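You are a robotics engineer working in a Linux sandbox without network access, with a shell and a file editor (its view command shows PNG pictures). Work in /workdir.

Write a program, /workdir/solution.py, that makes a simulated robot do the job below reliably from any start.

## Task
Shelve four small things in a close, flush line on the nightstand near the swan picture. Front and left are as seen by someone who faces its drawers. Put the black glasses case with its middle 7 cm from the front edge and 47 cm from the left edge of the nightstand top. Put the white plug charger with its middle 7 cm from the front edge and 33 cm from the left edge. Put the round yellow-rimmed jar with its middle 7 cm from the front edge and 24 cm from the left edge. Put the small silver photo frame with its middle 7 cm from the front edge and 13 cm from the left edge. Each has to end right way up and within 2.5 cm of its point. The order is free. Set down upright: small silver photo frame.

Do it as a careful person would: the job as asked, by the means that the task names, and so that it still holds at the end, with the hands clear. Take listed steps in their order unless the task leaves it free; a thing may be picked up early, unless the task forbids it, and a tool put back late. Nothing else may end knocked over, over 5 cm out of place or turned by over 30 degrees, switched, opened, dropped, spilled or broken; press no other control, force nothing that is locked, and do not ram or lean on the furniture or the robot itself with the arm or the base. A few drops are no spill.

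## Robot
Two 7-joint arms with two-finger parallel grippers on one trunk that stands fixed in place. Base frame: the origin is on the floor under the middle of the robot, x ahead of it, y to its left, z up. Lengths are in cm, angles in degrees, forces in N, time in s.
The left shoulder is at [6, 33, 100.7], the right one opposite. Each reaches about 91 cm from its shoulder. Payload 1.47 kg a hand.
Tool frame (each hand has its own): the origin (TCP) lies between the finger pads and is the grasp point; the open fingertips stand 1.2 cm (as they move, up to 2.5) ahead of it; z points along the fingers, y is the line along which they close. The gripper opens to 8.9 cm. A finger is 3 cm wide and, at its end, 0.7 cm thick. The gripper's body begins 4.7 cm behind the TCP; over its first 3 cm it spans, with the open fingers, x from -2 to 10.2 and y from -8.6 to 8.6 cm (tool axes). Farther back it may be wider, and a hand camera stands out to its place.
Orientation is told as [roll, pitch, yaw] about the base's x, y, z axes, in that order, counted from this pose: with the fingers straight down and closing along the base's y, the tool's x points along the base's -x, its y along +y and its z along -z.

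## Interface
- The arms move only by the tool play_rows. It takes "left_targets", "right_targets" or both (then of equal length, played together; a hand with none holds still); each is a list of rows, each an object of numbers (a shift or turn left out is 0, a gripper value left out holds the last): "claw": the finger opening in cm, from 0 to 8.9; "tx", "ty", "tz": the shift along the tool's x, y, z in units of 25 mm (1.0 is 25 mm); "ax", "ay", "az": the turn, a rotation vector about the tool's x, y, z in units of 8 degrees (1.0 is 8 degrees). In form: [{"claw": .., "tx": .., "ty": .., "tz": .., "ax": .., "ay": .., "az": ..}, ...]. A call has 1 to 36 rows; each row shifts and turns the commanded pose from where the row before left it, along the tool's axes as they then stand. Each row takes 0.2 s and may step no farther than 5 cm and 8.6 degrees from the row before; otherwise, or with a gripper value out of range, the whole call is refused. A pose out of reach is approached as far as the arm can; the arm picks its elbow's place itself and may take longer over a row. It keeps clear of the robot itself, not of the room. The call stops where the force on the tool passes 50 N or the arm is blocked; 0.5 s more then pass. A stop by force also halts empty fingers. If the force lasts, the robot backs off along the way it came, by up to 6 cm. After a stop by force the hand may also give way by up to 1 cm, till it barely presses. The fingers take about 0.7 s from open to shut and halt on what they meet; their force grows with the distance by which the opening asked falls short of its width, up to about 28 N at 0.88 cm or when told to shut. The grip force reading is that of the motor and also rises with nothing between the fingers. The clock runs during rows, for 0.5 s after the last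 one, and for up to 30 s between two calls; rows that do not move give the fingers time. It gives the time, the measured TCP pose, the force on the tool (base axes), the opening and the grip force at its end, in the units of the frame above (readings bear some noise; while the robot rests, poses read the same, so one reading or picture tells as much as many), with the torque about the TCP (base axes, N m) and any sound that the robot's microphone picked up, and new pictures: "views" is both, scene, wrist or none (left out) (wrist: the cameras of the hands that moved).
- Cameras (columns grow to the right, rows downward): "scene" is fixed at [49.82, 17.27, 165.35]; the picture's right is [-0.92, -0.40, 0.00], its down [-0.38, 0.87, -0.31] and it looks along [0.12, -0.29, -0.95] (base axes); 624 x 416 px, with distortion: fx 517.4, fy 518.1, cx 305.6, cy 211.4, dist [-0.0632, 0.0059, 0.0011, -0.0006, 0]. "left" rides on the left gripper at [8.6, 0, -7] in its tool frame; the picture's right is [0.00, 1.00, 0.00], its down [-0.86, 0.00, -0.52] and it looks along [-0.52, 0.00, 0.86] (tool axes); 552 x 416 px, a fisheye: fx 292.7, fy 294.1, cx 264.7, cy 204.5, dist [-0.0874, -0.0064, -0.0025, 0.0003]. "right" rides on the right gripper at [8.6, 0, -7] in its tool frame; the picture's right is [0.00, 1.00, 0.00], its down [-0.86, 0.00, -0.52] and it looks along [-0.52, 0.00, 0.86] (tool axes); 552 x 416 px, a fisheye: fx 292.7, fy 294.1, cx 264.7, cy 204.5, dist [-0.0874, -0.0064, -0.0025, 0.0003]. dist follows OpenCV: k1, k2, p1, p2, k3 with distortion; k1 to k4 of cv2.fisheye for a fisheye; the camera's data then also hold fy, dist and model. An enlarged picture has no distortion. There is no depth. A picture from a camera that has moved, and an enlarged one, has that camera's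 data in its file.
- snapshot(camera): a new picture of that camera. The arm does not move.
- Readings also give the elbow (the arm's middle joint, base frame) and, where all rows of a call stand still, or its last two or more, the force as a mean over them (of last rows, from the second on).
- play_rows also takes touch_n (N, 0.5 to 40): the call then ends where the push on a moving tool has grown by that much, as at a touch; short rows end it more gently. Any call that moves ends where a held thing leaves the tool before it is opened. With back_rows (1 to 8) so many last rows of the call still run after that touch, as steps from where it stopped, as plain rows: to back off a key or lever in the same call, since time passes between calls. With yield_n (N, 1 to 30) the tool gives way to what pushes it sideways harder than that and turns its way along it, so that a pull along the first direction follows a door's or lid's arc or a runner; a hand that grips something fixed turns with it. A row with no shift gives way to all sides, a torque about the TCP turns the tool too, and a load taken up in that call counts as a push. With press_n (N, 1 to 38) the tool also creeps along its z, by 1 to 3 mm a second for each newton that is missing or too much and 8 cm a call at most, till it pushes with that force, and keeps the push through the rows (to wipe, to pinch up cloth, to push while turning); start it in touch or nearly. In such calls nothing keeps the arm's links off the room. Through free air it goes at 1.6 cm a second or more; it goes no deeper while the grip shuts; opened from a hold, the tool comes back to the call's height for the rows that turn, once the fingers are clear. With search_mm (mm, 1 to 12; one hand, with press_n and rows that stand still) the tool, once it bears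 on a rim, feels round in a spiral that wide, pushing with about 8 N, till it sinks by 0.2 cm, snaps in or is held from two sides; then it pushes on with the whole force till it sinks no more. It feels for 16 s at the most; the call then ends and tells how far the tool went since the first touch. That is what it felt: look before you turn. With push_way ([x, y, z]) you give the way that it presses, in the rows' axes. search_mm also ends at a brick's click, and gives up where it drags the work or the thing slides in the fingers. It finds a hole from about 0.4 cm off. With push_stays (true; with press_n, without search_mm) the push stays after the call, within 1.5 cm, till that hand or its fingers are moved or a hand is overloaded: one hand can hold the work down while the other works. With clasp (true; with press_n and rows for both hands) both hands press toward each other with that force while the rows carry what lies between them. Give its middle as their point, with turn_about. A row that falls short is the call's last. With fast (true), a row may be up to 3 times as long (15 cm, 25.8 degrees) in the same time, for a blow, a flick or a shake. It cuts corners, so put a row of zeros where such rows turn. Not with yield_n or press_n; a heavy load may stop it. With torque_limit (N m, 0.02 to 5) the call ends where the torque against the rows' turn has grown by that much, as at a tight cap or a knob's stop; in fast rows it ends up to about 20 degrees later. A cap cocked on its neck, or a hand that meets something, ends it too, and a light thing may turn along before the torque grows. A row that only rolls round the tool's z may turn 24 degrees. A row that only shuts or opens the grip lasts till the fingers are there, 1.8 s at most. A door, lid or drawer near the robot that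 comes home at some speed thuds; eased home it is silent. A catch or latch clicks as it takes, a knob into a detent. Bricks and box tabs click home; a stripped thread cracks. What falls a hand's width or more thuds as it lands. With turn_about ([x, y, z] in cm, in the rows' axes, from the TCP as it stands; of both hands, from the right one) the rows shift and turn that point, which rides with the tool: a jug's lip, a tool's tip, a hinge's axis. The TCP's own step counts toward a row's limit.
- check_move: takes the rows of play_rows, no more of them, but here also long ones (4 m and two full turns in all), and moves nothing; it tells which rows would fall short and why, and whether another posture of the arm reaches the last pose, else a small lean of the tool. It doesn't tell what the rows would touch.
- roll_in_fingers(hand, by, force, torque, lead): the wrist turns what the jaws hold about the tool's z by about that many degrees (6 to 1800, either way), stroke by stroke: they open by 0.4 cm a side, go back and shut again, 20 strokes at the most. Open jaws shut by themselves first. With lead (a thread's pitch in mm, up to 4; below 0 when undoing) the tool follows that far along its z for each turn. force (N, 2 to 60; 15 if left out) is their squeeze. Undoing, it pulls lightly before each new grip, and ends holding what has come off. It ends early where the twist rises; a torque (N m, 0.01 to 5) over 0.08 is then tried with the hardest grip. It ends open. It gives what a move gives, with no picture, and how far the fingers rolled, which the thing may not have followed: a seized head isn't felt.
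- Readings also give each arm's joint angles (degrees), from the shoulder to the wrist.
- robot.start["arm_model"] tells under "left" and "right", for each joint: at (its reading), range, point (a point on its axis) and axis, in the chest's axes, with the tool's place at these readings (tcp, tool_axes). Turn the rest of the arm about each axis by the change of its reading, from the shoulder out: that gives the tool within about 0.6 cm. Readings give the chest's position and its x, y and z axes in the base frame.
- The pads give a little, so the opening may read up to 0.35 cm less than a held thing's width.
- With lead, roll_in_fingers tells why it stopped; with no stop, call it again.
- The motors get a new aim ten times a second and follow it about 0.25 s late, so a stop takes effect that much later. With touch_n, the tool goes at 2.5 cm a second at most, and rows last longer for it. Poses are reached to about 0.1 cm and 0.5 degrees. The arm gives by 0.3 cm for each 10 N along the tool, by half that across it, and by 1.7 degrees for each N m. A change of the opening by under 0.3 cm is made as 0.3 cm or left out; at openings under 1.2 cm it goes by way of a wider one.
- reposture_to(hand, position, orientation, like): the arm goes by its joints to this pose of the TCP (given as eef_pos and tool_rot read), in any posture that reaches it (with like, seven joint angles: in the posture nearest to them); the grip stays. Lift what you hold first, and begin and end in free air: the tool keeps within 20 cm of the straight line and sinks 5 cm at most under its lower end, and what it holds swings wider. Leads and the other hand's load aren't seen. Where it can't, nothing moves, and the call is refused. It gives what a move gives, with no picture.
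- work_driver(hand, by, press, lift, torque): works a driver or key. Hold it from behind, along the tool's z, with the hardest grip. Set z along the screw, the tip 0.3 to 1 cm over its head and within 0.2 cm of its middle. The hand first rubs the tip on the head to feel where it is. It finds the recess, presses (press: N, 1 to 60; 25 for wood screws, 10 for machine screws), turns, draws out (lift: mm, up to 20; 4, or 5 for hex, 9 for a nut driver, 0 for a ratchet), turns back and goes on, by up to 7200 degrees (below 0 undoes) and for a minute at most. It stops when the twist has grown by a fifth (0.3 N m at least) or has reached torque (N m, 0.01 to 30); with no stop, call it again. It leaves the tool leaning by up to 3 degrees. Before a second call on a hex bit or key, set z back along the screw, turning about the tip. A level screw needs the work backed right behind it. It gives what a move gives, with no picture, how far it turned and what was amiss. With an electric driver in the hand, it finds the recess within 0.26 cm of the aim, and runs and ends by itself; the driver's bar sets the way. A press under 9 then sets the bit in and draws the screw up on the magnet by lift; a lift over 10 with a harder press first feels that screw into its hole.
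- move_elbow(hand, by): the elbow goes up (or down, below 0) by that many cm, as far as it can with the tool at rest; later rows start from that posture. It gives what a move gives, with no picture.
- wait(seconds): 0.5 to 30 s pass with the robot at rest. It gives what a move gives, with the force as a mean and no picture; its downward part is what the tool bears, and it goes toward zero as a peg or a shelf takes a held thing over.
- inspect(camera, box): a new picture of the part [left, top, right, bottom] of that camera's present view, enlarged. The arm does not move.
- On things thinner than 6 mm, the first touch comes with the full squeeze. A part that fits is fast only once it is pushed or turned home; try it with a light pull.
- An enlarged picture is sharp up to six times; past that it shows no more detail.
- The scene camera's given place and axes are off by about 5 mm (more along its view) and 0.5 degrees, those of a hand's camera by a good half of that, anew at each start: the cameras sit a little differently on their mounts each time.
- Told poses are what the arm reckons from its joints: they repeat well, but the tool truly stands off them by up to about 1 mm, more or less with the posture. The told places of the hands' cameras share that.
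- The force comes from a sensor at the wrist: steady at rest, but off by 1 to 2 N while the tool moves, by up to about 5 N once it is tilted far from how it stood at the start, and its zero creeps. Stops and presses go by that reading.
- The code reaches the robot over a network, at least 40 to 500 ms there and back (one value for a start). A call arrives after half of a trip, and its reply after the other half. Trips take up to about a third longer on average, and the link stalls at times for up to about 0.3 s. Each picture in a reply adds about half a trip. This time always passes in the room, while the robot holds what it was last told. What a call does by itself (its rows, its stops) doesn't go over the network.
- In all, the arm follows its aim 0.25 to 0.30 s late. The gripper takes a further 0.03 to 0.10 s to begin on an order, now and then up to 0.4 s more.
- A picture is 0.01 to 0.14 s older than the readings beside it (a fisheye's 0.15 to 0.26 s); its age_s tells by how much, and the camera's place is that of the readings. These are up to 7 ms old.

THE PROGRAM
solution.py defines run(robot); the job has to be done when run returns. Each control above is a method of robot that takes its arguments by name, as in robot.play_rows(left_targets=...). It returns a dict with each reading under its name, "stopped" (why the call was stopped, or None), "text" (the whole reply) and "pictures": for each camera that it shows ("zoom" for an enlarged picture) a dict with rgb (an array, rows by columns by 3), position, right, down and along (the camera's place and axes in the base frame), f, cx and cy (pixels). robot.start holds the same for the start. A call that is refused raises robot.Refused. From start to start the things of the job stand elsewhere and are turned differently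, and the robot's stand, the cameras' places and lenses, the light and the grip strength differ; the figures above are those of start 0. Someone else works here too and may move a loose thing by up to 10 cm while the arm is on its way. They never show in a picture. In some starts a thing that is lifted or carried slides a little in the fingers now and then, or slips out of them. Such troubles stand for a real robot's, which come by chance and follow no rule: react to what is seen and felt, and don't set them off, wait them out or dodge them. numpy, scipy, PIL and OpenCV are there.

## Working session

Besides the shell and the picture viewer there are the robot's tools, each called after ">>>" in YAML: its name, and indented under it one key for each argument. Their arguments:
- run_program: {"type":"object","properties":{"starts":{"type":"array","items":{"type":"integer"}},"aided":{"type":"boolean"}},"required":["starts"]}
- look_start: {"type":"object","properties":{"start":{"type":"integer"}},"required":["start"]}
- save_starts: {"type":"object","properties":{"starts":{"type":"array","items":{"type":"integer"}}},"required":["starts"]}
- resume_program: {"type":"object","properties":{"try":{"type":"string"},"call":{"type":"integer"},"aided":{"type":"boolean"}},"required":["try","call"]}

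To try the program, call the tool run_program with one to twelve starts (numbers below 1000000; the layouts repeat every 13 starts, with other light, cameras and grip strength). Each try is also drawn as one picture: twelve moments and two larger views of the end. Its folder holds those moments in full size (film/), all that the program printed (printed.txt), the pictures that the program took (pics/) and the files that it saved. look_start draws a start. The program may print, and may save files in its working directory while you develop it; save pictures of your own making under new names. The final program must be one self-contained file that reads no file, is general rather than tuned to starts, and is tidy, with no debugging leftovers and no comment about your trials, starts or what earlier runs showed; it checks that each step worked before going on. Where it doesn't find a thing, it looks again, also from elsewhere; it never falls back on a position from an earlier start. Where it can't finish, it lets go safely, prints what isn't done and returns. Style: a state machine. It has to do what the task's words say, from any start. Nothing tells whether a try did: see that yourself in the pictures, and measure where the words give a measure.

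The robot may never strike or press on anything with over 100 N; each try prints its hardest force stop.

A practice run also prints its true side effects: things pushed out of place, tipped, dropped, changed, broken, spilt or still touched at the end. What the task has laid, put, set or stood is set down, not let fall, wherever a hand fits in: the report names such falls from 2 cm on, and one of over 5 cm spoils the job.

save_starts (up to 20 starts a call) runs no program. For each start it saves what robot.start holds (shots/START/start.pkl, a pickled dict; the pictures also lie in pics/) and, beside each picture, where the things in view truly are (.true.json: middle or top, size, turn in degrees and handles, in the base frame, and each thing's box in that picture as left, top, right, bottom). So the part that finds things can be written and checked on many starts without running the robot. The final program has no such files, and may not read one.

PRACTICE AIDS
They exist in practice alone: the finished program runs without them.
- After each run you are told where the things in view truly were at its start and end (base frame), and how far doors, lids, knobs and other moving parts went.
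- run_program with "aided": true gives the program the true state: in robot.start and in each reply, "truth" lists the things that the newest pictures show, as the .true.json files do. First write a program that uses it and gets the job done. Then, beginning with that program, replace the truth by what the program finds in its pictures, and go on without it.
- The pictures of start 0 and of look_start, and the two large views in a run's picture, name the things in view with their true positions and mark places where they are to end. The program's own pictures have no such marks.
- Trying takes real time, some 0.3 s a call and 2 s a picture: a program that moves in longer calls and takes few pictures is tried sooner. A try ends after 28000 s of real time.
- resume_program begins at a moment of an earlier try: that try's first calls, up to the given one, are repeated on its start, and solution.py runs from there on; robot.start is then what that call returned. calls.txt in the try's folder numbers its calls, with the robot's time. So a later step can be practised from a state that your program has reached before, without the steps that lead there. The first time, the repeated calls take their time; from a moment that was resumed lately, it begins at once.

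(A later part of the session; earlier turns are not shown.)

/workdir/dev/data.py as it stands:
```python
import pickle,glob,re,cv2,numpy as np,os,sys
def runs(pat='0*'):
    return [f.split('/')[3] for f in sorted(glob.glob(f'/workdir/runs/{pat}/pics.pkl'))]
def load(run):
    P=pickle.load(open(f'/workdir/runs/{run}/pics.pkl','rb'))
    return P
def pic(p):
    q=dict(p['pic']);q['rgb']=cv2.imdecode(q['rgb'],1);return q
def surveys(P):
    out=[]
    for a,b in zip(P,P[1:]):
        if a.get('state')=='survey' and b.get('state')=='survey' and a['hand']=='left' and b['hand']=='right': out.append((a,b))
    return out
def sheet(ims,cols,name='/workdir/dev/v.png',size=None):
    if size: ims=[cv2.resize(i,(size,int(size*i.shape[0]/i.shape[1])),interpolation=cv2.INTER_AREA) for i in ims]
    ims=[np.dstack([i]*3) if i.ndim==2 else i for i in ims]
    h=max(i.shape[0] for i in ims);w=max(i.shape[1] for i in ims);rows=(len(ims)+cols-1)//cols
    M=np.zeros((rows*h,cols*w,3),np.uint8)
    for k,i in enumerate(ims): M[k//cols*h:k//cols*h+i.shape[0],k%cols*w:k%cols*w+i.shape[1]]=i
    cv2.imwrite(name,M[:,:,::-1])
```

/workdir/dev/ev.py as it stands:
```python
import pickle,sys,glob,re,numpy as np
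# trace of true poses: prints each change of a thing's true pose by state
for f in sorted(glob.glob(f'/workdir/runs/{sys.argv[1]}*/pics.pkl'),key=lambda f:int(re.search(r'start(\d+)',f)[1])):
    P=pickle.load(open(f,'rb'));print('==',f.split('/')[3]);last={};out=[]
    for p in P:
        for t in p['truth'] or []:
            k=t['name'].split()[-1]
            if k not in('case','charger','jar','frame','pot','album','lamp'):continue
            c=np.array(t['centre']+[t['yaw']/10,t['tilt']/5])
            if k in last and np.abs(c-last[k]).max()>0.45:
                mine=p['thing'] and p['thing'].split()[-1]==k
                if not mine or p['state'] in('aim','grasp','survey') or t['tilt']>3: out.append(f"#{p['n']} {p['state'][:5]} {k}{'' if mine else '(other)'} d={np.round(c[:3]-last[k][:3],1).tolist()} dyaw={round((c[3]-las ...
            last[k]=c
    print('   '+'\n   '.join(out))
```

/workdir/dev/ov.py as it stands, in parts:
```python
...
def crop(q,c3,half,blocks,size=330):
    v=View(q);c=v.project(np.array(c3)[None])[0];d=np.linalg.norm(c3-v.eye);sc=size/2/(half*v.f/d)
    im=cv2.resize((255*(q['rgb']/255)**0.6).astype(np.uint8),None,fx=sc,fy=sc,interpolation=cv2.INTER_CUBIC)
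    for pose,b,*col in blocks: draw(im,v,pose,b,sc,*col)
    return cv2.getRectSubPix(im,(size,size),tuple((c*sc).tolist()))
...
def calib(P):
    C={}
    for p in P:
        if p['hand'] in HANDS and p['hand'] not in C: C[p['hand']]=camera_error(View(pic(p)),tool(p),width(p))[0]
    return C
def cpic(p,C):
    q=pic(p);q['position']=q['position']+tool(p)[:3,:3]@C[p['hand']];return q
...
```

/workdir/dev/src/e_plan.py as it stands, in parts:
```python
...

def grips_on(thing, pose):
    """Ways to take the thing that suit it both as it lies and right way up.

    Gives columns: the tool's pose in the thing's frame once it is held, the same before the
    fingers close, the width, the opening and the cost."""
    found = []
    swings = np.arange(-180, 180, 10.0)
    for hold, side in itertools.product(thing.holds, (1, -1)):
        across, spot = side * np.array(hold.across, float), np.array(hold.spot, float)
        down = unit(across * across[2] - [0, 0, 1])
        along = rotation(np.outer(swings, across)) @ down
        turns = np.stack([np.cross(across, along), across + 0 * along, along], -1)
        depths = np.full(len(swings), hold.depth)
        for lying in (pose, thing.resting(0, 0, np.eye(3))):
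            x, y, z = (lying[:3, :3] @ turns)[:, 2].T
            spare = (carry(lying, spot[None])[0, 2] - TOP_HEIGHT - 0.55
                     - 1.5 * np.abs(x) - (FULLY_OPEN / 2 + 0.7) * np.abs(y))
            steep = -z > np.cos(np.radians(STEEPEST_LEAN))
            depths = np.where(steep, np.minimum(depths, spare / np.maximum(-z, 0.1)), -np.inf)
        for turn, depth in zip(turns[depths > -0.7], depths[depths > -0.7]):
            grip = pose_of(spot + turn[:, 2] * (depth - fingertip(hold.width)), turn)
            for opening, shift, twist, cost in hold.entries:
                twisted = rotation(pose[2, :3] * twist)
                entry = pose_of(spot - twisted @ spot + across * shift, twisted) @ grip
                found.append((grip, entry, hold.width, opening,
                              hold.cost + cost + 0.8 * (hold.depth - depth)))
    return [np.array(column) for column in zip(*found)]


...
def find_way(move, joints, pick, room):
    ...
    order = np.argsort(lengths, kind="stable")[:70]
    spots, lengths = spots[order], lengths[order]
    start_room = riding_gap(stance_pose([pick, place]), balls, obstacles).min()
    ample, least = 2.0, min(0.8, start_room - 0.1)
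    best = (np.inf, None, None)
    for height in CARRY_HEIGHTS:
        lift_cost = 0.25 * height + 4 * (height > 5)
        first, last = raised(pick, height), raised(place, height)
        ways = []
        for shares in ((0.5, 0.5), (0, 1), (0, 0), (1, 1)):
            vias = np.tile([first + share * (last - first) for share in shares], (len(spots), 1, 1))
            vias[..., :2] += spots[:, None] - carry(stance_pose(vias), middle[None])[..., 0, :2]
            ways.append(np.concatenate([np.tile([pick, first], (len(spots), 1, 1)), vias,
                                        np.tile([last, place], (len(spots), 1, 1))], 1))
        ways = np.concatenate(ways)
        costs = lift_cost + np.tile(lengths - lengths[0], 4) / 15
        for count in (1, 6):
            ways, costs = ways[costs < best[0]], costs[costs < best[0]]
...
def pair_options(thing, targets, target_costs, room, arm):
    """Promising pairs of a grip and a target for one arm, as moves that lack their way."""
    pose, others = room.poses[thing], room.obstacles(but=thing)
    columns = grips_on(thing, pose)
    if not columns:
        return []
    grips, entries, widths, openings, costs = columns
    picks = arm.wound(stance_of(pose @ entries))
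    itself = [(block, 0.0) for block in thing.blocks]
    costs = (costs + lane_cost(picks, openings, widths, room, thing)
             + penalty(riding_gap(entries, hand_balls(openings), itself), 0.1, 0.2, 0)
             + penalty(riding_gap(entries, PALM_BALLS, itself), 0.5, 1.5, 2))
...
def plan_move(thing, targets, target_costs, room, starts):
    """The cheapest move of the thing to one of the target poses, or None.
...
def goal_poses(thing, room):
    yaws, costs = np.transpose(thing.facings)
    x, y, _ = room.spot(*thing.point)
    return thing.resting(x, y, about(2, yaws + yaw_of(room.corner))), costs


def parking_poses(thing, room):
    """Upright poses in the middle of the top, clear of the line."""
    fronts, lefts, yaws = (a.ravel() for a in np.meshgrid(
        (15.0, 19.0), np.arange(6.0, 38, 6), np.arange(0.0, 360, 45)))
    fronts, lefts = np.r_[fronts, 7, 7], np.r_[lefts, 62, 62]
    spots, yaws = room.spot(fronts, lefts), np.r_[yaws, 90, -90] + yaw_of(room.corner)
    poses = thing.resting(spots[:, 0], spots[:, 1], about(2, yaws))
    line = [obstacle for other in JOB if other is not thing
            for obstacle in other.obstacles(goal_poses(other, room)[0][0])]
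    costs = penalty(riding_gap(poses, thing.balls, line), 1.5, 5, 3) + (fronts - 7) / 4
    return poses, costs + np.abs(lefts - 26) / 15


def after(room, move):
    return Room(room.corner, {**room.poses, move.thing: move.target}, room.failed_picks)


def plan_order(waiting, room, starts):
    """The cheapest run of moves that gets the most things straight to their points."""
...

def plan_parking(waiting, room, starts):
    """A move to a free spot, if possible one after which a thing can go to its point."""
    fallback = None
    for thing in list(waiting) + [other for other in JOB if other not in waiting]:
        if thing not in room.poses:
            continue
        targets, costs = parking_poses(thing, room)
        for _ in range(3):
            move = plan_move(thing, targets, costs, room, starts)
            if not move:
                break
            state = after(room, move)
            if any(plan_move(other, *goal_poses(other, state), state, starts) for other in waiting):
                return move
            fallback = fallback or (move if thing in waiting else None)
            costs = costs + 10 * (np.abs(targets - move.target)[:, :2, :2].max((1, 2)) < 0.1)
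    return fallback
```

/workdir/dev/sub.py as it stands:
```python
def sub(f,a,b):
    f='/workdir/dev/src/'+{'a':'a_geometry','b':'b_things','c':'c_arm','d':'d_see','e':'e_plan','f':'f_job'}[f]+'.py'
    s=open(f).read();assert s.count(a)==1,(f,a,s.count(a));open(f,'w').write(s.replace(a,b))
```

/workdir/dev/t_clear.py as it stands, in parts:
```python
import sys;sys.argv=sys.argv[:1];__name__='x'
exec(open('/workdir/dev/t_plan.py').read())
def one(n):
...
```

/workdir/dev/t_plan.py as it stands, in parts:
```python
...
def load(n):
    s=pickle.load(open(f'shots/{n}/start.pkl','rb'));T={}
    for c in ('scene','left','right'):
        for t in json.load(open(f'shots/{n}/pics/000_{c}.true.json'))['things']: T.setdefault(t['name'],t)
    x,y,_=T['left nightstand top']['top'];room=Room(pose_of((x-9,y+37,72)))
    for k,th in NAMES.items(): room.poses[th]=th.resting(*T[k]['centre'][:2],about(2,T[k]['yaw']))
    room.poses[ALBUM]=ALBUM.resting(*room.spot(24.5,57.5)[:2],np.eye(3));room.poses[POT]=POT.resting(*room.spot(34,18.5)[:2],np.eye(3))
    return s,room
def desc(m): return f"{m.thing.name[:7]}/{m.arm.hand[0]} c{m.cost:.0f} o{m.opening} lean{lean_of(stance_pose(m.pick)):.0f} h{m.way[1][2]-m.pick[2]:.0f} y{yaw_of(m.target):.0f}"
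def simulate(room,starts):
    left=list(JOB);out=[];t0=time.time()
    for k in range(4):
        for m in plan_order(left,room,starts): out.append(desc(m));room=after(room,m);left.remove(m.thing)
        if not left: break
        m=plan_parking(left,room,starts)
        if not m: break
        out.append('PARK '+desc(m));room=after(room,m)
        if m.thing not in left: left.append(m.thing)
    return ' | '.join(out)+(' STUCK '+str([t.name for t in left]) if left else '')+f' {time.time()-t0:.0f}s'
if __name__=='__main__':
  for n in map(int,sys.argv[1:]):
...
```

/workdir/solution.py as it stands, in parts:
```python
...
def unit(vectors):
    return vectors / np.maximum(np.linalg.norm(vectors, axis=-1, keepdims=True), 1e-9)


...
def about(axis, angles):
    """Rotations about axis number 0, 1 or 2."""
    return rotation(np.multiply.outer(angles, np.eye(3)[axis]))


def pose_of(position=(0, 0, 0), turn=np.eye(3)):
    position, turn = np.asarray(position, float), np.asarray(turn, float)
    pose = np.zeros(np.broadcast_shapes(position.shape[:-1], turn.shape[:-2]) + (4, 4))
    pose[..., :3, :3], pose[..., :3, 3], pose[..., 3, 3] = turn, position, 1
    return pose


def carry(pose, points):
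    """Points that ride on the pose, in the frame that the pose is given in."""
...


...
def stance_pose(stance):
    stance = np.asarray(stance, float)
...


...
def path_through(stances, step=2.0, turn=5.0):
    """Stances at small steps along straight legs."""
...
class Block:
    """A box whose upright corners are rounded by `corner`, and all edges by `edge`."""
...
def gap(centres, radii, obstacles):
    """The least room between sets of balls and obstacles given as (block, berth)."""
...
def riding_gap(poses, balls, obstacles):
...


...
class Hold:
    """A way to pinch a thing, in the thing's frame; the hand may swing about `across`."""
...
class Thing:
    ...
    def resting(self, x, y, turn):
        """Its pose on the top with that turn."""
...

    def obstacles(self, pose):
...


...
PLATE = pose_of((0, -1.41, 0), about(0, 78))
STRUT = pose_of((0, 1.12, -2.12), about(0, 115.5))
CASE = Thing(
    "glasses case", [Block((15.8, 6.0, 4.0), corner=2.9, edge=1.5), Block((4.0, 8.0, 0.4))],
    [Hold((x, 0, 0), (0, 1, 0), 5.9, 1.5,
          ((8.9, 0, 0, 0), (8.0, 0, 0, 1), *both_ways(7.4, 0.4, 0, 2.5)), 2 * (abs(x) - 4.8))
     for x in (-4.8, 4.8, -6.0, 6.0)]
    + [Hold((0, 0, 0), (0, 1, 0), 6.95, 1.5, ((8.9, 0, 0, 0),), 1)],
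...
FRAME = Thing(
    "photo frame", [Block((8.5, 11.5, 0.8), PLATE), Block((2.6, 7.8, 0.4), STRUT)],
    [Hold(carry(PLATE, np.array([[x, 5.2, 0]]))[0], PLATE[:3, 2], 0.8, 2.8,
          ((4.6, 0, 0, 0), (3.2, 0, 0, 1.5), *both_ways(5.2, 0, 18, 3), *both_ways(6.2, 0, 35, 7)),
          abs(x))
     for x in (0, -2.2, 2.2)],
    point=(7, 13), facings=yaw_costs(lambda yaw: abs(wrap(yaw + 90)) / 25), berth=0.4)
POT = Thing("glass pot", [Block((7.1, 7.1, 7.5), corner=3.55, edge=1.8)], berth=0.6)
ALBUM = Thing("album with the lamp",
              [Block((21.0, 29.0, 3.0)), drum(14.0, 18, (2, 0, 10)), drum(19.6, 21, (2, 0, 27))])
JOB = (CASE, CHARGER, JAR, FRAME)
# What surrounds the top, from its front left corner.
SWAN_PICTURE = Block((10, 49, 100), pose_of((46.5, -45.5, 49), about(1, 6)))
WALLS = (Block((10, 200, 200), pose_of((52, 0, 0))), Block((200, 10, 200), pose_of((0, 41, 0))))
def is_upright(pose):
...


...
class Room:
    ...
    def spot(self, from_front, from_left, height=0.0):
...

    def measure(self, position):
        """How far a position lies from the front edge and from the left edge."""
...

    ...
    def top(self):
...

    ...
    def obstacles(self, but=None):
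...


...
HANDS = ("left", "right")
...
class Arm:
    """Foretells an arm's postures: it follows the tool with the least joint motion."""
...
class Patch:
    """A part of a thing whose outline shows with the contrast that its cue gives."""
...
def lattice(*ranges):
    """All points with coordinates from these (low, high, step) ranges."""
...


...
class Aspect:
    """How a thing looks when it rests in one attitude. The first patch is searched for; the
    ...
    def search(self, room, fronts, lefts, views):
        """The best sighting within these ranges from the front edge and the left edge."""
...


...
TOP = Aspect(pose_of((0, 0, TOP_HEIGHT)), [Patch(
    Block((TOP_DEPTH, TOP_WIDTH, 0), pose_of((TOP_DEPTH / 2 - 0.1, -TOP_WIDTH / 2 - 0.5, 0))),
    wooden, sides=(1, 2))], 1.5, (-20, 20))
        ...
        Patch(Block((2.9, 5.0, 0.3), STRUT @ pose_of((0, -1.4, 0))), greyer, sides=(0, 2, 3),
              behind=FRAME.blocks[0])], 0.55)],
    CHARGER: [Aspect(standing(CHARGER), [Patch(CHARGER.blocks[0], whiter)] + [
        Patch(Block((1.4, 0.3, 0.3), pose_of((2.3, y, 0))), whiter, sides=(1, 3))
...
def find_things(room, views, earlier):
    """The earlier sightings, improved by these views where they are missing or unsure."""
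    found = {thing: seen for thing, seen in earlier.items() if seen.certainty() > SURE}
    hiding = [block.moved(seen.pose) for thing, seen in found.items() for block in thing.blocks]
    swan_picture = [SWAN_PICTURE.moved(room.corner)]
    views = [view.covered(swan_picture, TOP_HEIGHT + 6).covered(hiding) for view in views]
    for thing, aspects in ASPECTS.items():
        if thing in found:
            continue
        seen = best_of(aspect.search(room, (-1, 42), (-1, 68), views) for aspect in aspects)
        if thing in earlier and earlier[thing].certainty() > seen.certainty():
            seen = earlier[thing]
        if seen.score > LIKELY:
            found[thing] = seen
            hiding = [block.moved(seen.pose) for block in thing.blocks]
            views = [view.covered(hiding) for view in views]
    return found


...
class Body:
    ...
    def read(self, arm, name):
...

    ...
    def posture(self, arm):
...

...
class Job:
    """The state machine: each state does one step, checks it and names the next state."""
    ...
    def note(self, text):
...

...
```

```bash
cd /workdir; cp solution.py dev/good_012.py; cat > dev/summ.py <<'E'
import sys,re,glob,collections
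S=collections.defaultdict(list)
for d in sys.argv[1:]:
  for f in sorted(glob.glob(f'/workdir/runs/{d}*/log.txt'),key=lambda f:int(re.search(r'start(\d+)',f)[1])):
    L=open(f).read().splitlines();out=[];ok=[];name=f.split('/')[3]
    for l in L:
        if re.match(r' *[\d.]+ s  ',l):
            t=re.sub(r'^[\d.]+ s  ','',l.strip());t=re.sub(r'(\w)\w+ hand takes the (\w+ )?(\w+) to its point',r'\1:\3',t)
            m=re.match(r'done: the (\w+ )?(\w+) is ([\d.]+) cm',t)
            if m: ok.append(float(m[3]));continue
            t=re.sub(r'the carry went wrong: stopped in row (\d+).*held thing left.*',r'SLIP\1',t);t=re.sub(r'the .* does not show where it was','MOVED',t)
            out.append(t[:110])
        elif 'sound' in l or 'heard' in l: out.append('!!'+l.strip()[-100:])
        elif 'SEE' in l:
            for p in l.strip()[4:].split(' | '):
                m=re.search(r' s([\d.]+)(?: l([\d.]+))?',p)
                if m:
                    S[p.split()[0]].append((float(m[1]),name[4:]))
                    if m[2]: S[p.split()[0]+' lead'].append((float(m[2]),name[4:]))
                if 'TILT' in p: out.append('<'+p+'>')
        elif 'PRES' in l: S['pres '+l.split()[-2]].append((float(l.split()[-1]),name[4:]))
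        elif 'TOP' in l and 'None' not in l: S['top'].append((float(re.findall(r'[\d.]+',l)[-1]),name[4:]))
        elif 'TOP' in l: out.append('NO TOP')
    print(name,L[-1],' | '.join(out),'=> ok',len(ok),max(ok,default=0))
for k,v in S.items(): print(k,[(a,b[5:]) for a,b in sorted(v)[:3]],end='; ')
E
python3 dev/summ.py 012
```

```text
012_start104 cpu 39 r:case | r:charger | SLIP13 | r:charger | l:frame | l:jar => ok 4 0.1
012_start105 cpu 50 l:charger | l:jar | r:case | r:frame => ok 4 0.4
012_start106 cpu 64 r:case | l:charger | MOVED | l:charger | l:jar | r:frame => ok 4 0.4
012_start107 cpu 43 r:case | l:charger | l:jar | l:frame => ok 4 0.5
012_start108 cpu 59 r:case | l:charger | l:jar | r:frame => ok 4 0.4
012_start109 cpu 42 r:case | MOVED | r:case | r:charger | l:jar | l:frame => ok 4 0.3
012_start110 cpu 56 r:charger | MOVED | l:charger | l:jar | l:case | l:frame => ok 4 0.2
012_start111 cpu 92 r:charger | MOVED | r:charger | l:jar | r:frame | r:case => ok 4 0.7
012_start112 cpu 30 r:case | r:charger | l:jar | l:frame => ok 4 0.4
012_start113 cpu 43 r:case | r:charger | SLIP7 | r:charger | l:jar | r:frame => ok 4 0.7
012_start114 cpu 64 r:case | r:charger | l:jar | r:frame => ok 4 0.5
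012_start115 cpu 49 r:case | l:charger | MOVED | l:charger | l:jar | r:frame => ok 4 0.4
top [(0.32, '108'), (0.36, '113'), (0.37, '105')]; lamp [(0.6, '114'), (0.66, '106'), (0.67, '114')]; jar [(0.71, '112'), (0.73, '106'), (0.73, '112')]; frame [(0.85, '105'), (0.89, '106'), (0.92, '114')]; frame lead [(0.46, '109'), (0.49, '105'), (0.49, '109')]; charger [(1.01, '112'), (1.1, '112'), (1.14, '113')]; charger lead [(0.96, '112'), (1.21, '112'), (1.31, '112')]; pot [(0.57, '112'), (0.59, '112'), (0.6, '112')]; case [(0.51, '104'), (0.54, '105'), (0.55, '105')]; pres case [(0.18, '109'), (0.72, '112'), (0.76, '104')]; pres charger [(0.36, '115'), (0.47, '110'), (0.53, '111')]; pres frame [(0.79, '114'), (0.82, '106'), (0.83, '105')]; pres jar [(0.76, '111'), (0.77, '113'), (0.83, '104')]; 
```

```bash
cd /workdir; grep -h "PRES plug" runs/012*/log.txt | awk '{print $NF}' | sort | head -8 | xargs; OMP_NUM_THREADS=1 python3 - <<'E'
exec(open('/workdir/dev/ov.py').read())
P=load('008_start9');C=calib(P);ims=[]
for p in P:
    if p['n'] in(80,83,86):
        t=p['all']['small silver photo frame'];print(p['n'],p['state'],t)
        ims.append(crop(cpic(p,C),np.array(t['centre']),10,[],500))
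    if p['n'] in (70,73): print(p['all']['small silver photo frame'],p['all']['glasses case'])
sheet(ims,3)
E
```

```text
0.36 0.47 0.53 0.56 0.98 0.99 0.99 1.00
80 aim {'name': 'small silver photo frame', 'centre': [82.3, -9.5, 73.8], 'size': [8.5, 6.0, 11.4], 'yaw': -28.0, 'tilt': 102, 'foot_top_z': [69.7, 77.9]}
83 survey {'name': 'small silver photo frame', 'centre': [82.3, -9.5, 73.8], 'size': [8.5, 6.0, 11.4], 'yaw': -28.0, 'tilt': 102, 'foot_top_z': [69.7, 77.9]}
86 survey {'name': 'small silver photo frame', 'centre': [82.3, -9.5, 73.8], 'size': [8.5, 6.0, 11.4], 'yaw': -28.0, 'tilt': 102, 'foot_top_z': [69.7, 77.9]}
```

View /workdir/dev/v.png

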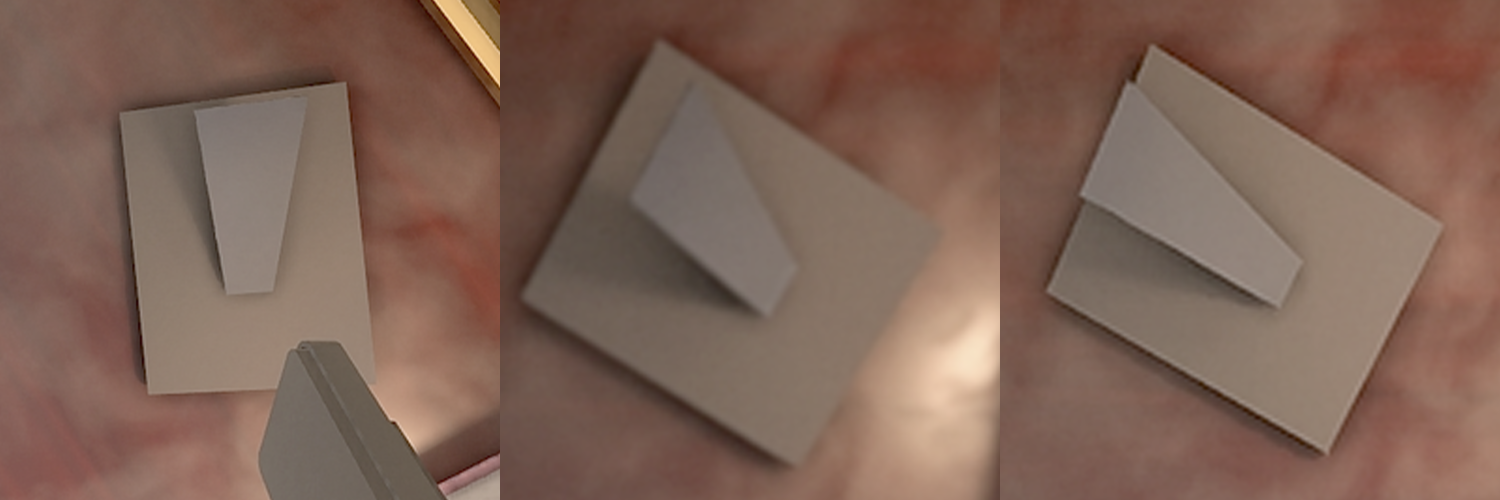

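```bash
cd /workdir/dev; sed -i 's/SWAN_PICTURE/LEANING_PRINT/g; s/swan_picture/behind/g' src/*.py; python3 - <<'E'
from sub import sub
sub('b','''     for x in (0, -2.2, 2.2)],
''','''     for x in (0, -2.2, 2.2)]
    + [Hold(carry(STRUT, np.array([[0, -0.8, 0]]))[0], (1, 0, 0), 2.85, 1.5, ((6.0, 0, 0, 0),), 12),
       Hold(carry(PLATE, np.array([[0, -0.8, 0]]))[0], (1, 0, 0), 8.5, 1.5, ((8.9, 0, 0, 0),), 20)],
''')
sub('e','''def grips_on(thing, pose):
    """Ways to take the thing that suit it both as it lies and right way up.
''','''def grips_on(thing, pose, target):
    """Ways to take the thing that suit it both as it lies and as it is to be set down.
''')
sub('e','for lying in (pose, thing.resting(0, 0, np.eye(3))):','for lying in (pose, target):')
sub('e','columns = grips_on(thing, pose)','columns = grips_on(thing, pose, targets[0])')
sub('e','''        ways = []
        for shares''','''        if riding_gap(stance_pose(path_through([first, last])), balls, room.top()).min() < 1.5:
            continue
        ways = []
        for shares''')
sub('e','''def parking_poses(thing, room):
    """Upright poses in the middle of the top, clear of the line."""
''','''def parking_poses(thing, room, attitude):
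    """Poses in the middle of the top, clear of the line; a lying thing's head to the front."""
''')
sub('e','about(2, yaws))\n    line','about(2, yaws) @ attitude)\n    line')
sub('e','return poses, costs + np.abs(lefts - 26) / 15','return poses, costs + np.abs(lefts - 26) / 15 + 4 * poses[:, 0, 2]')
s=open('src/e_plan.py').read();i=s.index('def plan_parking');s=s[:i]+'''def plan_parking(waiting, room, starts):
    """A move to a free spot, if possible one after which a thing can go to its point."""
    chores = [(thing, np.eye(3)) for thing in waiting]
    chores += [(thing, room.poses[thing][:3, :3]) for thing in waiting
               if not is_upright(room.poses[thing])]
    chores += [(thing, np.eye(3)) for thing in JOB if thing in room.poses and thing not in waiting]
    fallback = None
    for thing, attitude in chores:
        targets, costs = parking_poses(thing, room, attitude)
        for _ in range(3):
            move = plan_move(thing, targets, costs, room, starts)
            if not move:
                break
            state = after(room, move)
            if any(plan_move(other, *goal_poses(other, state), state, starts) for other in waiting):
                return move
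            fallback = fallback or (move if thing in waiting else None)
            costs = costs + 10 * (np.abs(targets - move.target)[:, :2, :2].max((1, 2)) < 0.1)
    return fallback


''';open('src/e_plan.py','w').write(s)
sub('d','''              behind=FRAME.blocks[0])], 0.55)],
''','''              behind=FRAME.blocks[0])], 0.55),
        Aspect(FRAME.resting(0, 0, about(0, 102)), [
            Patch(FRAME.blocks[0], greyer),
            Patch(Block((3.1, 2.6, 0.3), STRUT @ pose_of((0, -2.6, 0))), different, sides=(0, 2, 3))], 0.9)],
''')
E
cat >> rec.py <<'E'
if TOPPLE:
    _plan=Job.plan
    def plan(self):
        if getattr(self,'toppled',False): return _plan(self)
        self.toppled=True;rng=np.random.default_rng(int(abs(REC.start['pictures']['scene']['position'][0])*1000))
        kind=rng.choice(TOPPLE);tilt={'down':about(0,24),'up':about(0,-48),'side':about(1,rng.choice([-48,48]))}[kind]
        starts={arm:self.body.posture(arm) for arm in self.body.arms};room=self.room
        for k in range(12):
            yaw=rng.uniform(0,360);g=lattice((10,32,2),(8,42,2));sp=room.spot(g[:,0],g[:,1]);T=FRAME.resting(sp[:,0],sp[:,1],about(2,yaw)@tilt)
            d=unit(T[0,:3,2]*[1,1,0]);end=sp+d*(6 if kind=='down' else 3);u,v=room.measure(end)
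            free=gap((end+[0,0,2])[:,None],6.5,room.obstacles(but=FRAME));costs=np.where((free>0)&(u>8)&(v>8),rng.uniform(0,3,len(g)),np.inf)
            self.move=plan_move(FRAME,T,costs,room,starts)
            if self.move: self.note(f'TOPPLE {kind} {yaw:.0f}');return self.approach
        return _plan(self)
    Job.plan=plan
E
cat > build.sh <<'E'
#!/bin/bash
# build.sh final | rec ["['down','up','side']"]
cd /workdir; cat dev/src/[a-f]*.py > solution.py
case $1 in rec) echo "TOPPLE=${2:-None}" >> solution.py; cat dev/rec.py >> solution.py;; esac
python3 -c "import ast;ast.parse(open('solution.py').read())"
E
cat > t_fall.py <<'E'
exec(open('/workdir/dev/t_plan.py').read().split("if __name__")[0])
import multiprocessing as mp
LY={'down':about(0,102),'up':about(0,-104),'side':about(0,61.3)@about(2,90)@PLATE[:3,:3].T}
def one(a):
    kind,k=a;rng=np.random.default_rng(k);s,room=load(k%13);arms=[Arm(h,s) for h in HANDS];starts={a:(a.park_joints,a.park) for a in arms}
    for th in JOB[:3]: room.poses[th]=goal_poses(th,room)[0][0 if th is CASE else 6]
    while True:
        u,v,yaw=rng.uniform(8,34),rng.uniform(6,44),rng.uniform(0,360);p=FRAME.resting(*room.spot(u,v)[:2],about(2,yaw)@LY[kind])
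        if riding_gap(p,FRAME.balls,room.obstacles(but=FRAME))>0: break
    room.poses[FRAME]=p;out=[];t0=time.time()
    for i in range(4):
        o=plan_order([FRAME],room,starts)
        if o: out.append(desc(o[0]));break
        m=plan_parking([FRAME],room,starts)
        if not m: out.append('STUCK');break
        out.append('PARK '+desc(m)+(' up' if is_upright(m.target) else ' lying'));room=after(room,m)
    return f'{kind} u{u:.0f} v{v:.0f} head{np.degrees(np.arctan2(p[1,2],p[0,2])):.0f}: '+' | '.join(out).replace('photo f/','')+f' {time.time()-t0:.0f}s'
for r in mp.Pool(2).imap(one,[(kind,k) for kind in sys.argv[2:] for k in range(int(sys.argv[1]))]): print(r,flush=True)
E
cd /workdir; OMP_NUM_THREADS=1 python3 dev/t_fall.py 14 down up side
```

```text
down u25 v16 head-75: STUCK 11s
down u17 v36 head19: PARK r c19 o6.0 lean18 h4 y154 lying | PARK l c15 o6.0 lean12 h2 y-116 lying | l c25 o6.0 lean42 h4 y30 20s
down u15 v17 head-157: l c39 o6.0 lean42 h10 y105 4s
down u10 v15 head-162: PARK l c17 o6.0 lean2 h2 y-72 lying | l c23 o6.0 lean42 h4 y-30 18s
down u19 v36 head-96: PARK r c13 o6.0 lean12 h4 y-96 lying | r c27 o6.0 lean42 h4 y105 7s
down u15 v8 head48: PARK l c13 o6.0 lean2 h2 y-87 lying | l c23 o6.0 lean42 h4 y-30 3s
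down u22 v19 head43: PARK l c19 o6.0 lean18 h2 y-47 lying | r c29 o6.0 lean42 h4 y75 5s
down u14 v17 head-136: r c35 o6.0 lean42 h10 y60 3s
down u19 v20 head-51: PARK l c13 o6.0 lean8 h2 y-51 lying | r c28 o6.0 lean52 h4 y60 2s
down u28 v33 head-120: STUCK 5s
down u23 v35 head-152: r c27 o6.0 lean42 h4 y60 3s
down u9 v12 head-116: r c28 o6.0 lean42 h4 y60 0s
down u25 v10 head-127: l c21 o6.0 lean42 h4 y-30 0s
down u15 v9 head-109: r c28 o6.0 lean52 h4 y75 2s
up u25 v16 head105: STUCK 6s
up u17 v36 head-161: r c38 o8.9 lean44 h7 y-105 2s
up u15 v17 head23: PARK l c27 o8.9 lean6 h2 y113 lying | l c35 o8.9 lean44 h4 y-90 14s
up u23 v10 head-114: l c37 o8.9 lean54 h4 y-135 1s
up u19 v36 head84: PARK r c22 o8.9 lean14 h4 y84 lying | r c31 o8.9 lean44 h4 y-120 2s
up u29 v37 head-84: STUCK 6s
up u22 v19 head-137: r c31 o8.9 lean44 h4 y-120 0s
up u14 v17 head44: PARK l c26 o8.9 lean4 h2 y89 lying | r c31 o8.9 lean44 h4 y-120 3s
up u19 v20 head129: l c34 o8.9 lean44 h4 y-90 1s
up u28 v33 head60: STUCK 6s
up u23 v35 head28: PARK r c24 o8.9 lean6 h2 y28 lying | r c33 o8.9 lean44 h4 y-90 7s
up u9 v12 head64: l c31 o8.9 lean54 h4 y-90 0s
up u25 v10 head53: PARK l c26 o8.9 lean16 h2 y98 lying | r c37 o8.9 lean54 h7 y-90 13s
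up u15 v9 head71: PARK l c21 o8.9 lean4 h2 y71 lying | l c40 o8.9 lean44 h14 y-90 16s
side u24 v34 head26: PARK r c16 o5.2 lean41 h2 y-164 lying | r c14 o4.6 lean41 h7 y-90 5s
side u17 v36 head-60: r c24 o5.2 lean41 h7 y135 3s
side u15 v17 head124: l c15 o4.6 lean56 h7 y-120 4s
side u23 v10 head-14: PARK l c5 o4.6 lean30 h2 y111 lying | l c20 o4.6 lean41 h7 y-105 11s
side u19 v36 head-175: l c16 o4.6 lean41 h7 y-120 6s
side u29 v37 head16: STUCK 8s
side u22 v19 head-37: r c21 o5.2 lean41 h7 y-75 2s
side u14 v17 head145: l c15 o4.6 lean48 h7 y-120 2s
side u29 v39 head-29: STUCK 9s
side u28 v33 head160: l c19 o4.6 lean48 h10 y-150 5s
side u12 v25 head-121: STUCK 34s
side u9 v12 head165: l c17 o4.6 lean41 h7 y-120 2s
side u13 v19 head-86: STUCK 22s
side u15 v9 head171: l c20 o4.6 lean48 h10 y-150 10s
```

```bash
cd /workdir; dev/build.sh rec "['down']"
```

```text
(no output)
```

>>> run_program:
  starts: [60,61,63,64]
  aided: true

```text
start 60: the program ran to its end; ended at 283 s after 104 calls; force stops 0; side effects: none; picture: runs/013_start60/film.png
truly, at the start (base frame, cm): glasses case middle [64.1, -15.6, 74.0], turned 0.0 degrees; left nightstand top top [60.0, -15.0, 72.0], turned -90.0 degrees; plug charger middle [58.0, -3.0, 73.2], turned -90.0 degrees; body butter jar middle [75.0, 14.0, 74.5], turned -90.0 degrees; small silver photo frame middle [74.6, -7.0, 77.7], turned -13.0 degrees; lid middle [75.0, 14.0, 76.8], turned -90.0 degrees
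truly, at the end (base frame, cm): glasses case middle [57.8, -24.8, 74.0], turned 90.0 degrees; left nightstand top top [60.0, -15.0, 72.0], turned -90.0 degrees; plug charger middle [57.9, -11.1, 73.2], turned -90.0 degrees; body butter jar middle [58.0, -2.2, 74.5], turned -91.0 degrees; small silver photo frame middle [58.1, 8.8, 77.7], turned -30.0 degrees; lid middle [58.0, -2.2, 76.8], turned -91.0 degrees
truly, parts that move: left felt-lined drawer slides from 0 (shut) to 270 (open) mm: 0 at the start, 0 to 0 on the way, 0 at the end; left pull-out tray slides from 0 (shut) to 260 (open) mm: 0 at the start, 0 to 0 on the way, 0 at the end; upper left bedside drawer slides from 0 (shut) to 300 (open) mm: 0 at the start, 0 to 0 on the way, 0 at the end

start 61: the program ran to its end; ended at 683 s after 234 calls; force stops 0; side effects: silver frame tipped; picture: runs/013_start61/film.png
truly, at the start (base frame, cm): glasses case middle [62.8, -12.2, 74.0], turned 0.0 degrees; left nightstand top top [65.0, -15.0, 72.0], turned -90.0 degrees; plug charger middle [58.6, 9.6, 73.2], turned -90.0 degrees; body butter jar middle [80.0, 14.0, 74.5], turned -90.0 degrees; small silver photo frame middle [77.6, -4.3, 77.7], turned -89.0 degrees; lid middle [80.0, 14.0, 76.8], turned -90.0 degrees
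truly, at the end (base frame, cm): glasses case middle [63.1, -24.9, 74.0], turned 89.0 degrees; left nightstand top top [65.0, -15.0, 72.0], turned -90.0 degrees; plug charger middle [63.1, -11.1, 73.2], turned -90.0 degrees; body butter jar middle [71.0, -1.9, 74.5], turned -136.0 degrees; small silver photo frame middle [66.5, 7.3, 76.5], turned 58.0 degrees; lid middle [71.0, -1.9, 76.8], turned -136.0 degrees; small glass pot middle [90.0, 3.5, 75.7], turned -90.0 degrees; left felt-lined drawer middle [73.3, -15.0, 64.1], slid to 0.0 (shut 0.0, open 27.0); left pull-out tray middle [77.8, -15.0, 58.3], slid to 0.0 (shut 0.0, open 26.0)
truly, parts that move: left felt-lined drawer slides from 0 (shut) to 270 (open) mm: 0 at the start, 0 to 0 on the way, 0 at the end; left pull-out tray slides from 0 (shut) to 260 (open) mm: 0 at the start, 0 to 0 on the way, 0 at the end; upper left bedside drawer slides from 0 (shut) to 300 (open) mm: 0 at the start, 0 to 0 on the way, 0 at the end

start 63: the program ran to its end; ended at 541 s after 206 calls; force stops 0; side effects: none; picture: runs/013_start63/film.png
truly, at the start (base frame, cm): glasses case middle [77.6, -15.5, 74.0], turned 0.0 degrees; left nightstand top top [60.0, -15.0, 72.0], turned -90.0 degrees; plug charger middle [55.2, 5.5, 73.2], turned -90.0 degrees; body butter jar middle [75.0, 14.0, 74.5], turned -90.0 degrees; small silver photo frame middle [72.4, 0.5, 77.7], turned 142.0 degrees; lid middle [75.0, 14.0, 76.8], turned -90.0 degrees; left bedside lamp middle [77.5, -35.5, 92.4], turned -90.0 degrees; left felt-lined drawer middle [68.3, -15.0, 64.1], slid to 0.0 (shut 0.0, open 27.0)
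truly, at the end (base frame, cm): glasses case middle [57.8, -24.1, 74.0], turned 85.0 degrees; left nightstand top top [60.0, -15.0, 72.0], turned -90.0 degrees; plug charger middle [57.9, -10.9, 73.2], turned -90.0 degrees; body butter jar middle [58.2, -2.2, 74.5], turned -78.0 degrees; small silver photo frame middle [57.9, 9.4, 77.7], turned -30.0 degrees; lid middle [58.2, -2.2, 76.8], turned -78.0 degrees
truly, parts that move: left felt-lined drawer slides from 0 (shut) to 270 (open) mm: 0 at the start, 0 to 0 on the way, 0 at the end; left pull-out tray slides from 0 (shut) to 260 (open) mm: 0 at the start, 0 to 0 on the way, 0 at the end; upper left bedside drawer slides from 0 (shut) to 300 (open) mm: 0 at the start, 0 to 0 on the way, 0 at the end

start 64: the program ran to its end; ended at 275 s after 99 calls; force stops 0; side effects: none; picture: runs/013_start64/film.png
truly, at the start (base frame, cm): glasses case middle [61.9, -10.4, 74.0], turned 0.0 degrees; left nightstand top top [60.0, -10.0, 72.0], turned -90.0 degrees; plug charger middle [78.0, 9.6, 73.2], turned -90.0 degrees; body butter jar middle [75.0, 19.0, 74.5], turned -90.0 degrees; small silver photo frame middle [71.5, -0.3, 77.7], turned -82.0 degrees; left bedside lamp middle [77.5, -30.5, 92.4], turned -90.0 degrees; lid middle [75.0, 19.0, 76.8], turned -90.0 degrees; pink album middle [75.5, -30.5, 73.5], turned -90.0 degrees; left felt-lined drawer middle [68.3, -10.0, 64.1], slid to 0.0 (shut 0.0, open 27.0)
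truly, at the end (base frame, cm): glasses case middle [58.2, -20.3, 74.0], turned -89.0 degrees; left nightstand top top [60.0, -10.0, 72.0], turned -90.0 degrees; plug charger middle [58.1, -6.3, 73.2], turned -30.0 degrees; body butter jar middle [58.0, 3.0, 74.5], turned -90.0 degrees; small silver photo frame middle [58.0, 13.3, 77.7], turned -89.0 degrees; lid middle [58.0, 3.0, 76.8], turned -90.0 degrees
truly, parts that move: left felt-lined drawer slides from 0 (shut) to 270 (open) mm: 0 at the start, 0 to 0 on the way, 0 at the end; left pull-out tray slides from 0 (shut) to 260 (open) mm: 0 at the start, 0 to 0 on the way, 0 at the end; upper left bedside drawer slides from 0 (shut) to 300 (open) mm: 0 at the start, 0 to 0 on the way, 0 at the end
```

```bash
cd /workdir; python3 dev/summ.py 013; echo; sed -i "s/if not mine or p\['state'\] in('aim','grasp','survey') or t\['tilt'\]>3:/if k=='frame' or t['tilt']>3 or p['state']!='look_round':/; s/d={np.round(c\[:3\]-last\[k\]\[:3\],1).tolist()}/at={c[:3].tolist()} d={np.round(c[:3]-last[k][:3],1).tolist()}/" dev/ev.py; python3 dev/ev.py 013
```

```text
013_start60 cpu 42 TOPPLE down 28 | MOVED | r:case | l:charger | l:jar | r:frame => ok 4 0.5
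013_start61 cpu 192 TOPPLE down 139 | <frame [23.8, 31.6] y141 TILT s0.99 l0.58> | r:case | <frame [23.7, 31.6] y141 TILT s0.99 l0.55> | r:charger | <frame [23.8, 31.5] y141 TILT s1.00 l0.61> | l:jar | <frame [23.8, 31.5] y141 TILT s1.03 l0.61> | right hand takes the photo frame to a free spot | <frame [14.9, 12.0] y140 TILT s0.64 l0.06> | looking again for the photo frame | <frame [14.9, 12.0] y140 TILT s0.75 l0.34> | left hand takes the photo frame to a free spot | <frame [15.4, 5.8] y-86 TILT s0.94 l0.78> | l:frame | looking again for the photo frame, plug charger | looking again for the photo frame | <frame [4.3, 17.5] y-20 TILT s0.34 l0.45> | right hand takes the jar to a free spot | the hand met something on its way in | looking again for the photo frame | looking again for the photo frame | <frame [4.7, 17.0] y-24 TILT s0.48 l0.58> | left hand takes the jar to a free spot | <frame [7.4, 16.0] y4 TILT s1.09 l1.11> | r:frame | looking again for the jar, photo frame, plug charger, glasses case | looking again for the jar, photo frame, plug charger, glasses case | NOT DONE: the glasses case was not found | NOT DONE: the plug charger was not found | NOT DONE: the jar was not found | NOT DONE: the photo frame was not found => ok 0 0
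013_start63 cpu 76 TOPPLE down 316 | <frame [12.2, 31.3] y-44 TILT s0.55 l0.28> | looking again for the photo frame | <frame [12.2, 31.4] y-44 TILT s0.87 l0.94> | l:jar | <frame [12.1, 31.1] y-44 TILT s0.65 l0.36> | r:case | <frame [19.1, 25.6] y-44 TILT s0.90 l0.75> | looking again for the glasses case | <frame [19.1, 25.6] y-44 TILT s0.90 l0.75> | looking again for the glasses case | <frame [19.1, 25.6] y-44 TILT s0.90 l0.75> | l:charger | <frame [19.1, 25.5] y-44 TILT s0.89 l0.74> | l:frame | looking again for the photo frame | <frame [2.5, 17.6] y-42 TILT s0.39 l0.67> | left hand takes the photo frame to a free spot | <frame [14.7, 5.9] y-87 TILT s0.83 l0.45> | looking again for the glasses case | <frame [14.7, 5.9] y-87 TILT s0.83 l0.45> | looking again for the glasses case | <frame [14.7, 5.9] y-87 TILT s0.83 l0.45> | l:frame | looking again for the glasses case | looking again for the glasses case => ok 4 1.1
013_start64 cpu 48 TOPPLE down 228 | MOVED | l:jar | r:case | l:frame | l:charger => ok 4 0.6
top [(0.36, '63'), (0.44, '64'), (0.45, '61')]; lamp [(0.56, '63'), (0.56, '63'), (0.56, '63')]; jar [(0.42, '61'), (0.42, '61'), (0.42, '61')]; frame [(0.3, '61'), (0.31, '63'), (0.34, '61')]; frame lead [(0.04, '61'), (0.05, '63'), (0.06, '61')]; charger [(1.01, '63'), (1.01, '63'), (1.01, '63')]; charger lead [(0.95, '63'), (0.95, '63'), (0.95, '63')]; pot [(0.49, '63'), (0.49, '63'), (0.49, '63')]; case [(0.36, '63'), (0.36, '63'), (0.37, '63')]; pres frame [(0.33, '60'), (0.35, '64'), (0.66, '63')]; pres case [(0.79, '64'), (0.81, '63'), (0.85, '60')]; pres charger [(0.98, '64'), (1.0, '60'), (1.0, '60')]; pres jar [(0.84, '64'), (0.85, '61'), (0.9, '63')]; 
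== 013_start60
   #16 reach frame at=[79.5, -12.0, 77.7] d=[4.9, -5.0, 0.0] dyaw=0 tilt=0
   #100 look_ frame(other) at=[58.1, 8.8, 77.7] d=[-21.4, 20.8, 0.0] dyaw=-17 tilt=0
== 013_start61
   #27 look_ frame(other) at=[79.8, -9.7, 73.8] d=[2.2, -5.4, -3.9] dyaw=230 tilt=102
   #106 look_ frame(other) at=[71.0, 9.9, 73.8] d=[-8.8, 19.6, 0.0] dyaw=-1 tilt=102
   #134 look_ frame(other) at=[71.5, 16.0, 73.8] d=[0.5, 6.1, 0.0] dyaw=-225 tilt=102
   #156 look_ frame(other) at=[62.3, 4.8, 76.9] d=[-9.2, -11.2, 3.1] dyaw=81 tilt=67
   #177 look_ frame(other) at=[62.5, 5.3, 76.7] d=[0.2, 0.5, -0.2] dyaw=-7 tilt=70
   #204 look_ frame(other) at=[63.6, 6.0, 73.8] d=[1.1, 0.7, -2.9] dyaw=15 tilt=102
== 013_start63
   #29 look_ frame(other) at=[63.1, -9.2, 73.8] d=[-9.3, -9.7, -3.9] dyaw=-186 tilt=102
   #59 appro frame(other) at=[70.2, -3.5, 73.8] d=[7.1, 5.7, 0.0] dyaw=0 tilt=102
   #129 look_ frame(other) at=[53.5, 4.3, 73.8] d=[-16.7, 7.8, 0.0] dyaw=2 tilt=102
   #156 look_ frame(other) at=[65.8, 16.1, 73.8] d=[12.3, 11.8, 0.0] dyaw=-44 tilt=102
   #190 look_ frame(other) at=[57.9, 9.4, 77.7] d=[-7.9, -6.7, 3.9] dyaw=56 tilt=0
== 013_start64
   #12 appro frame at=[78.8, -3.1, 77.7] d=[7.3, -2.8, 0.0] dyaw=26 tilt=0
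   #75 look_ frame(other) at=[58.0, 13.3, 77.7] d=[-20.8, 16.4, 0.0] dyaw=-33 tilt=0
```

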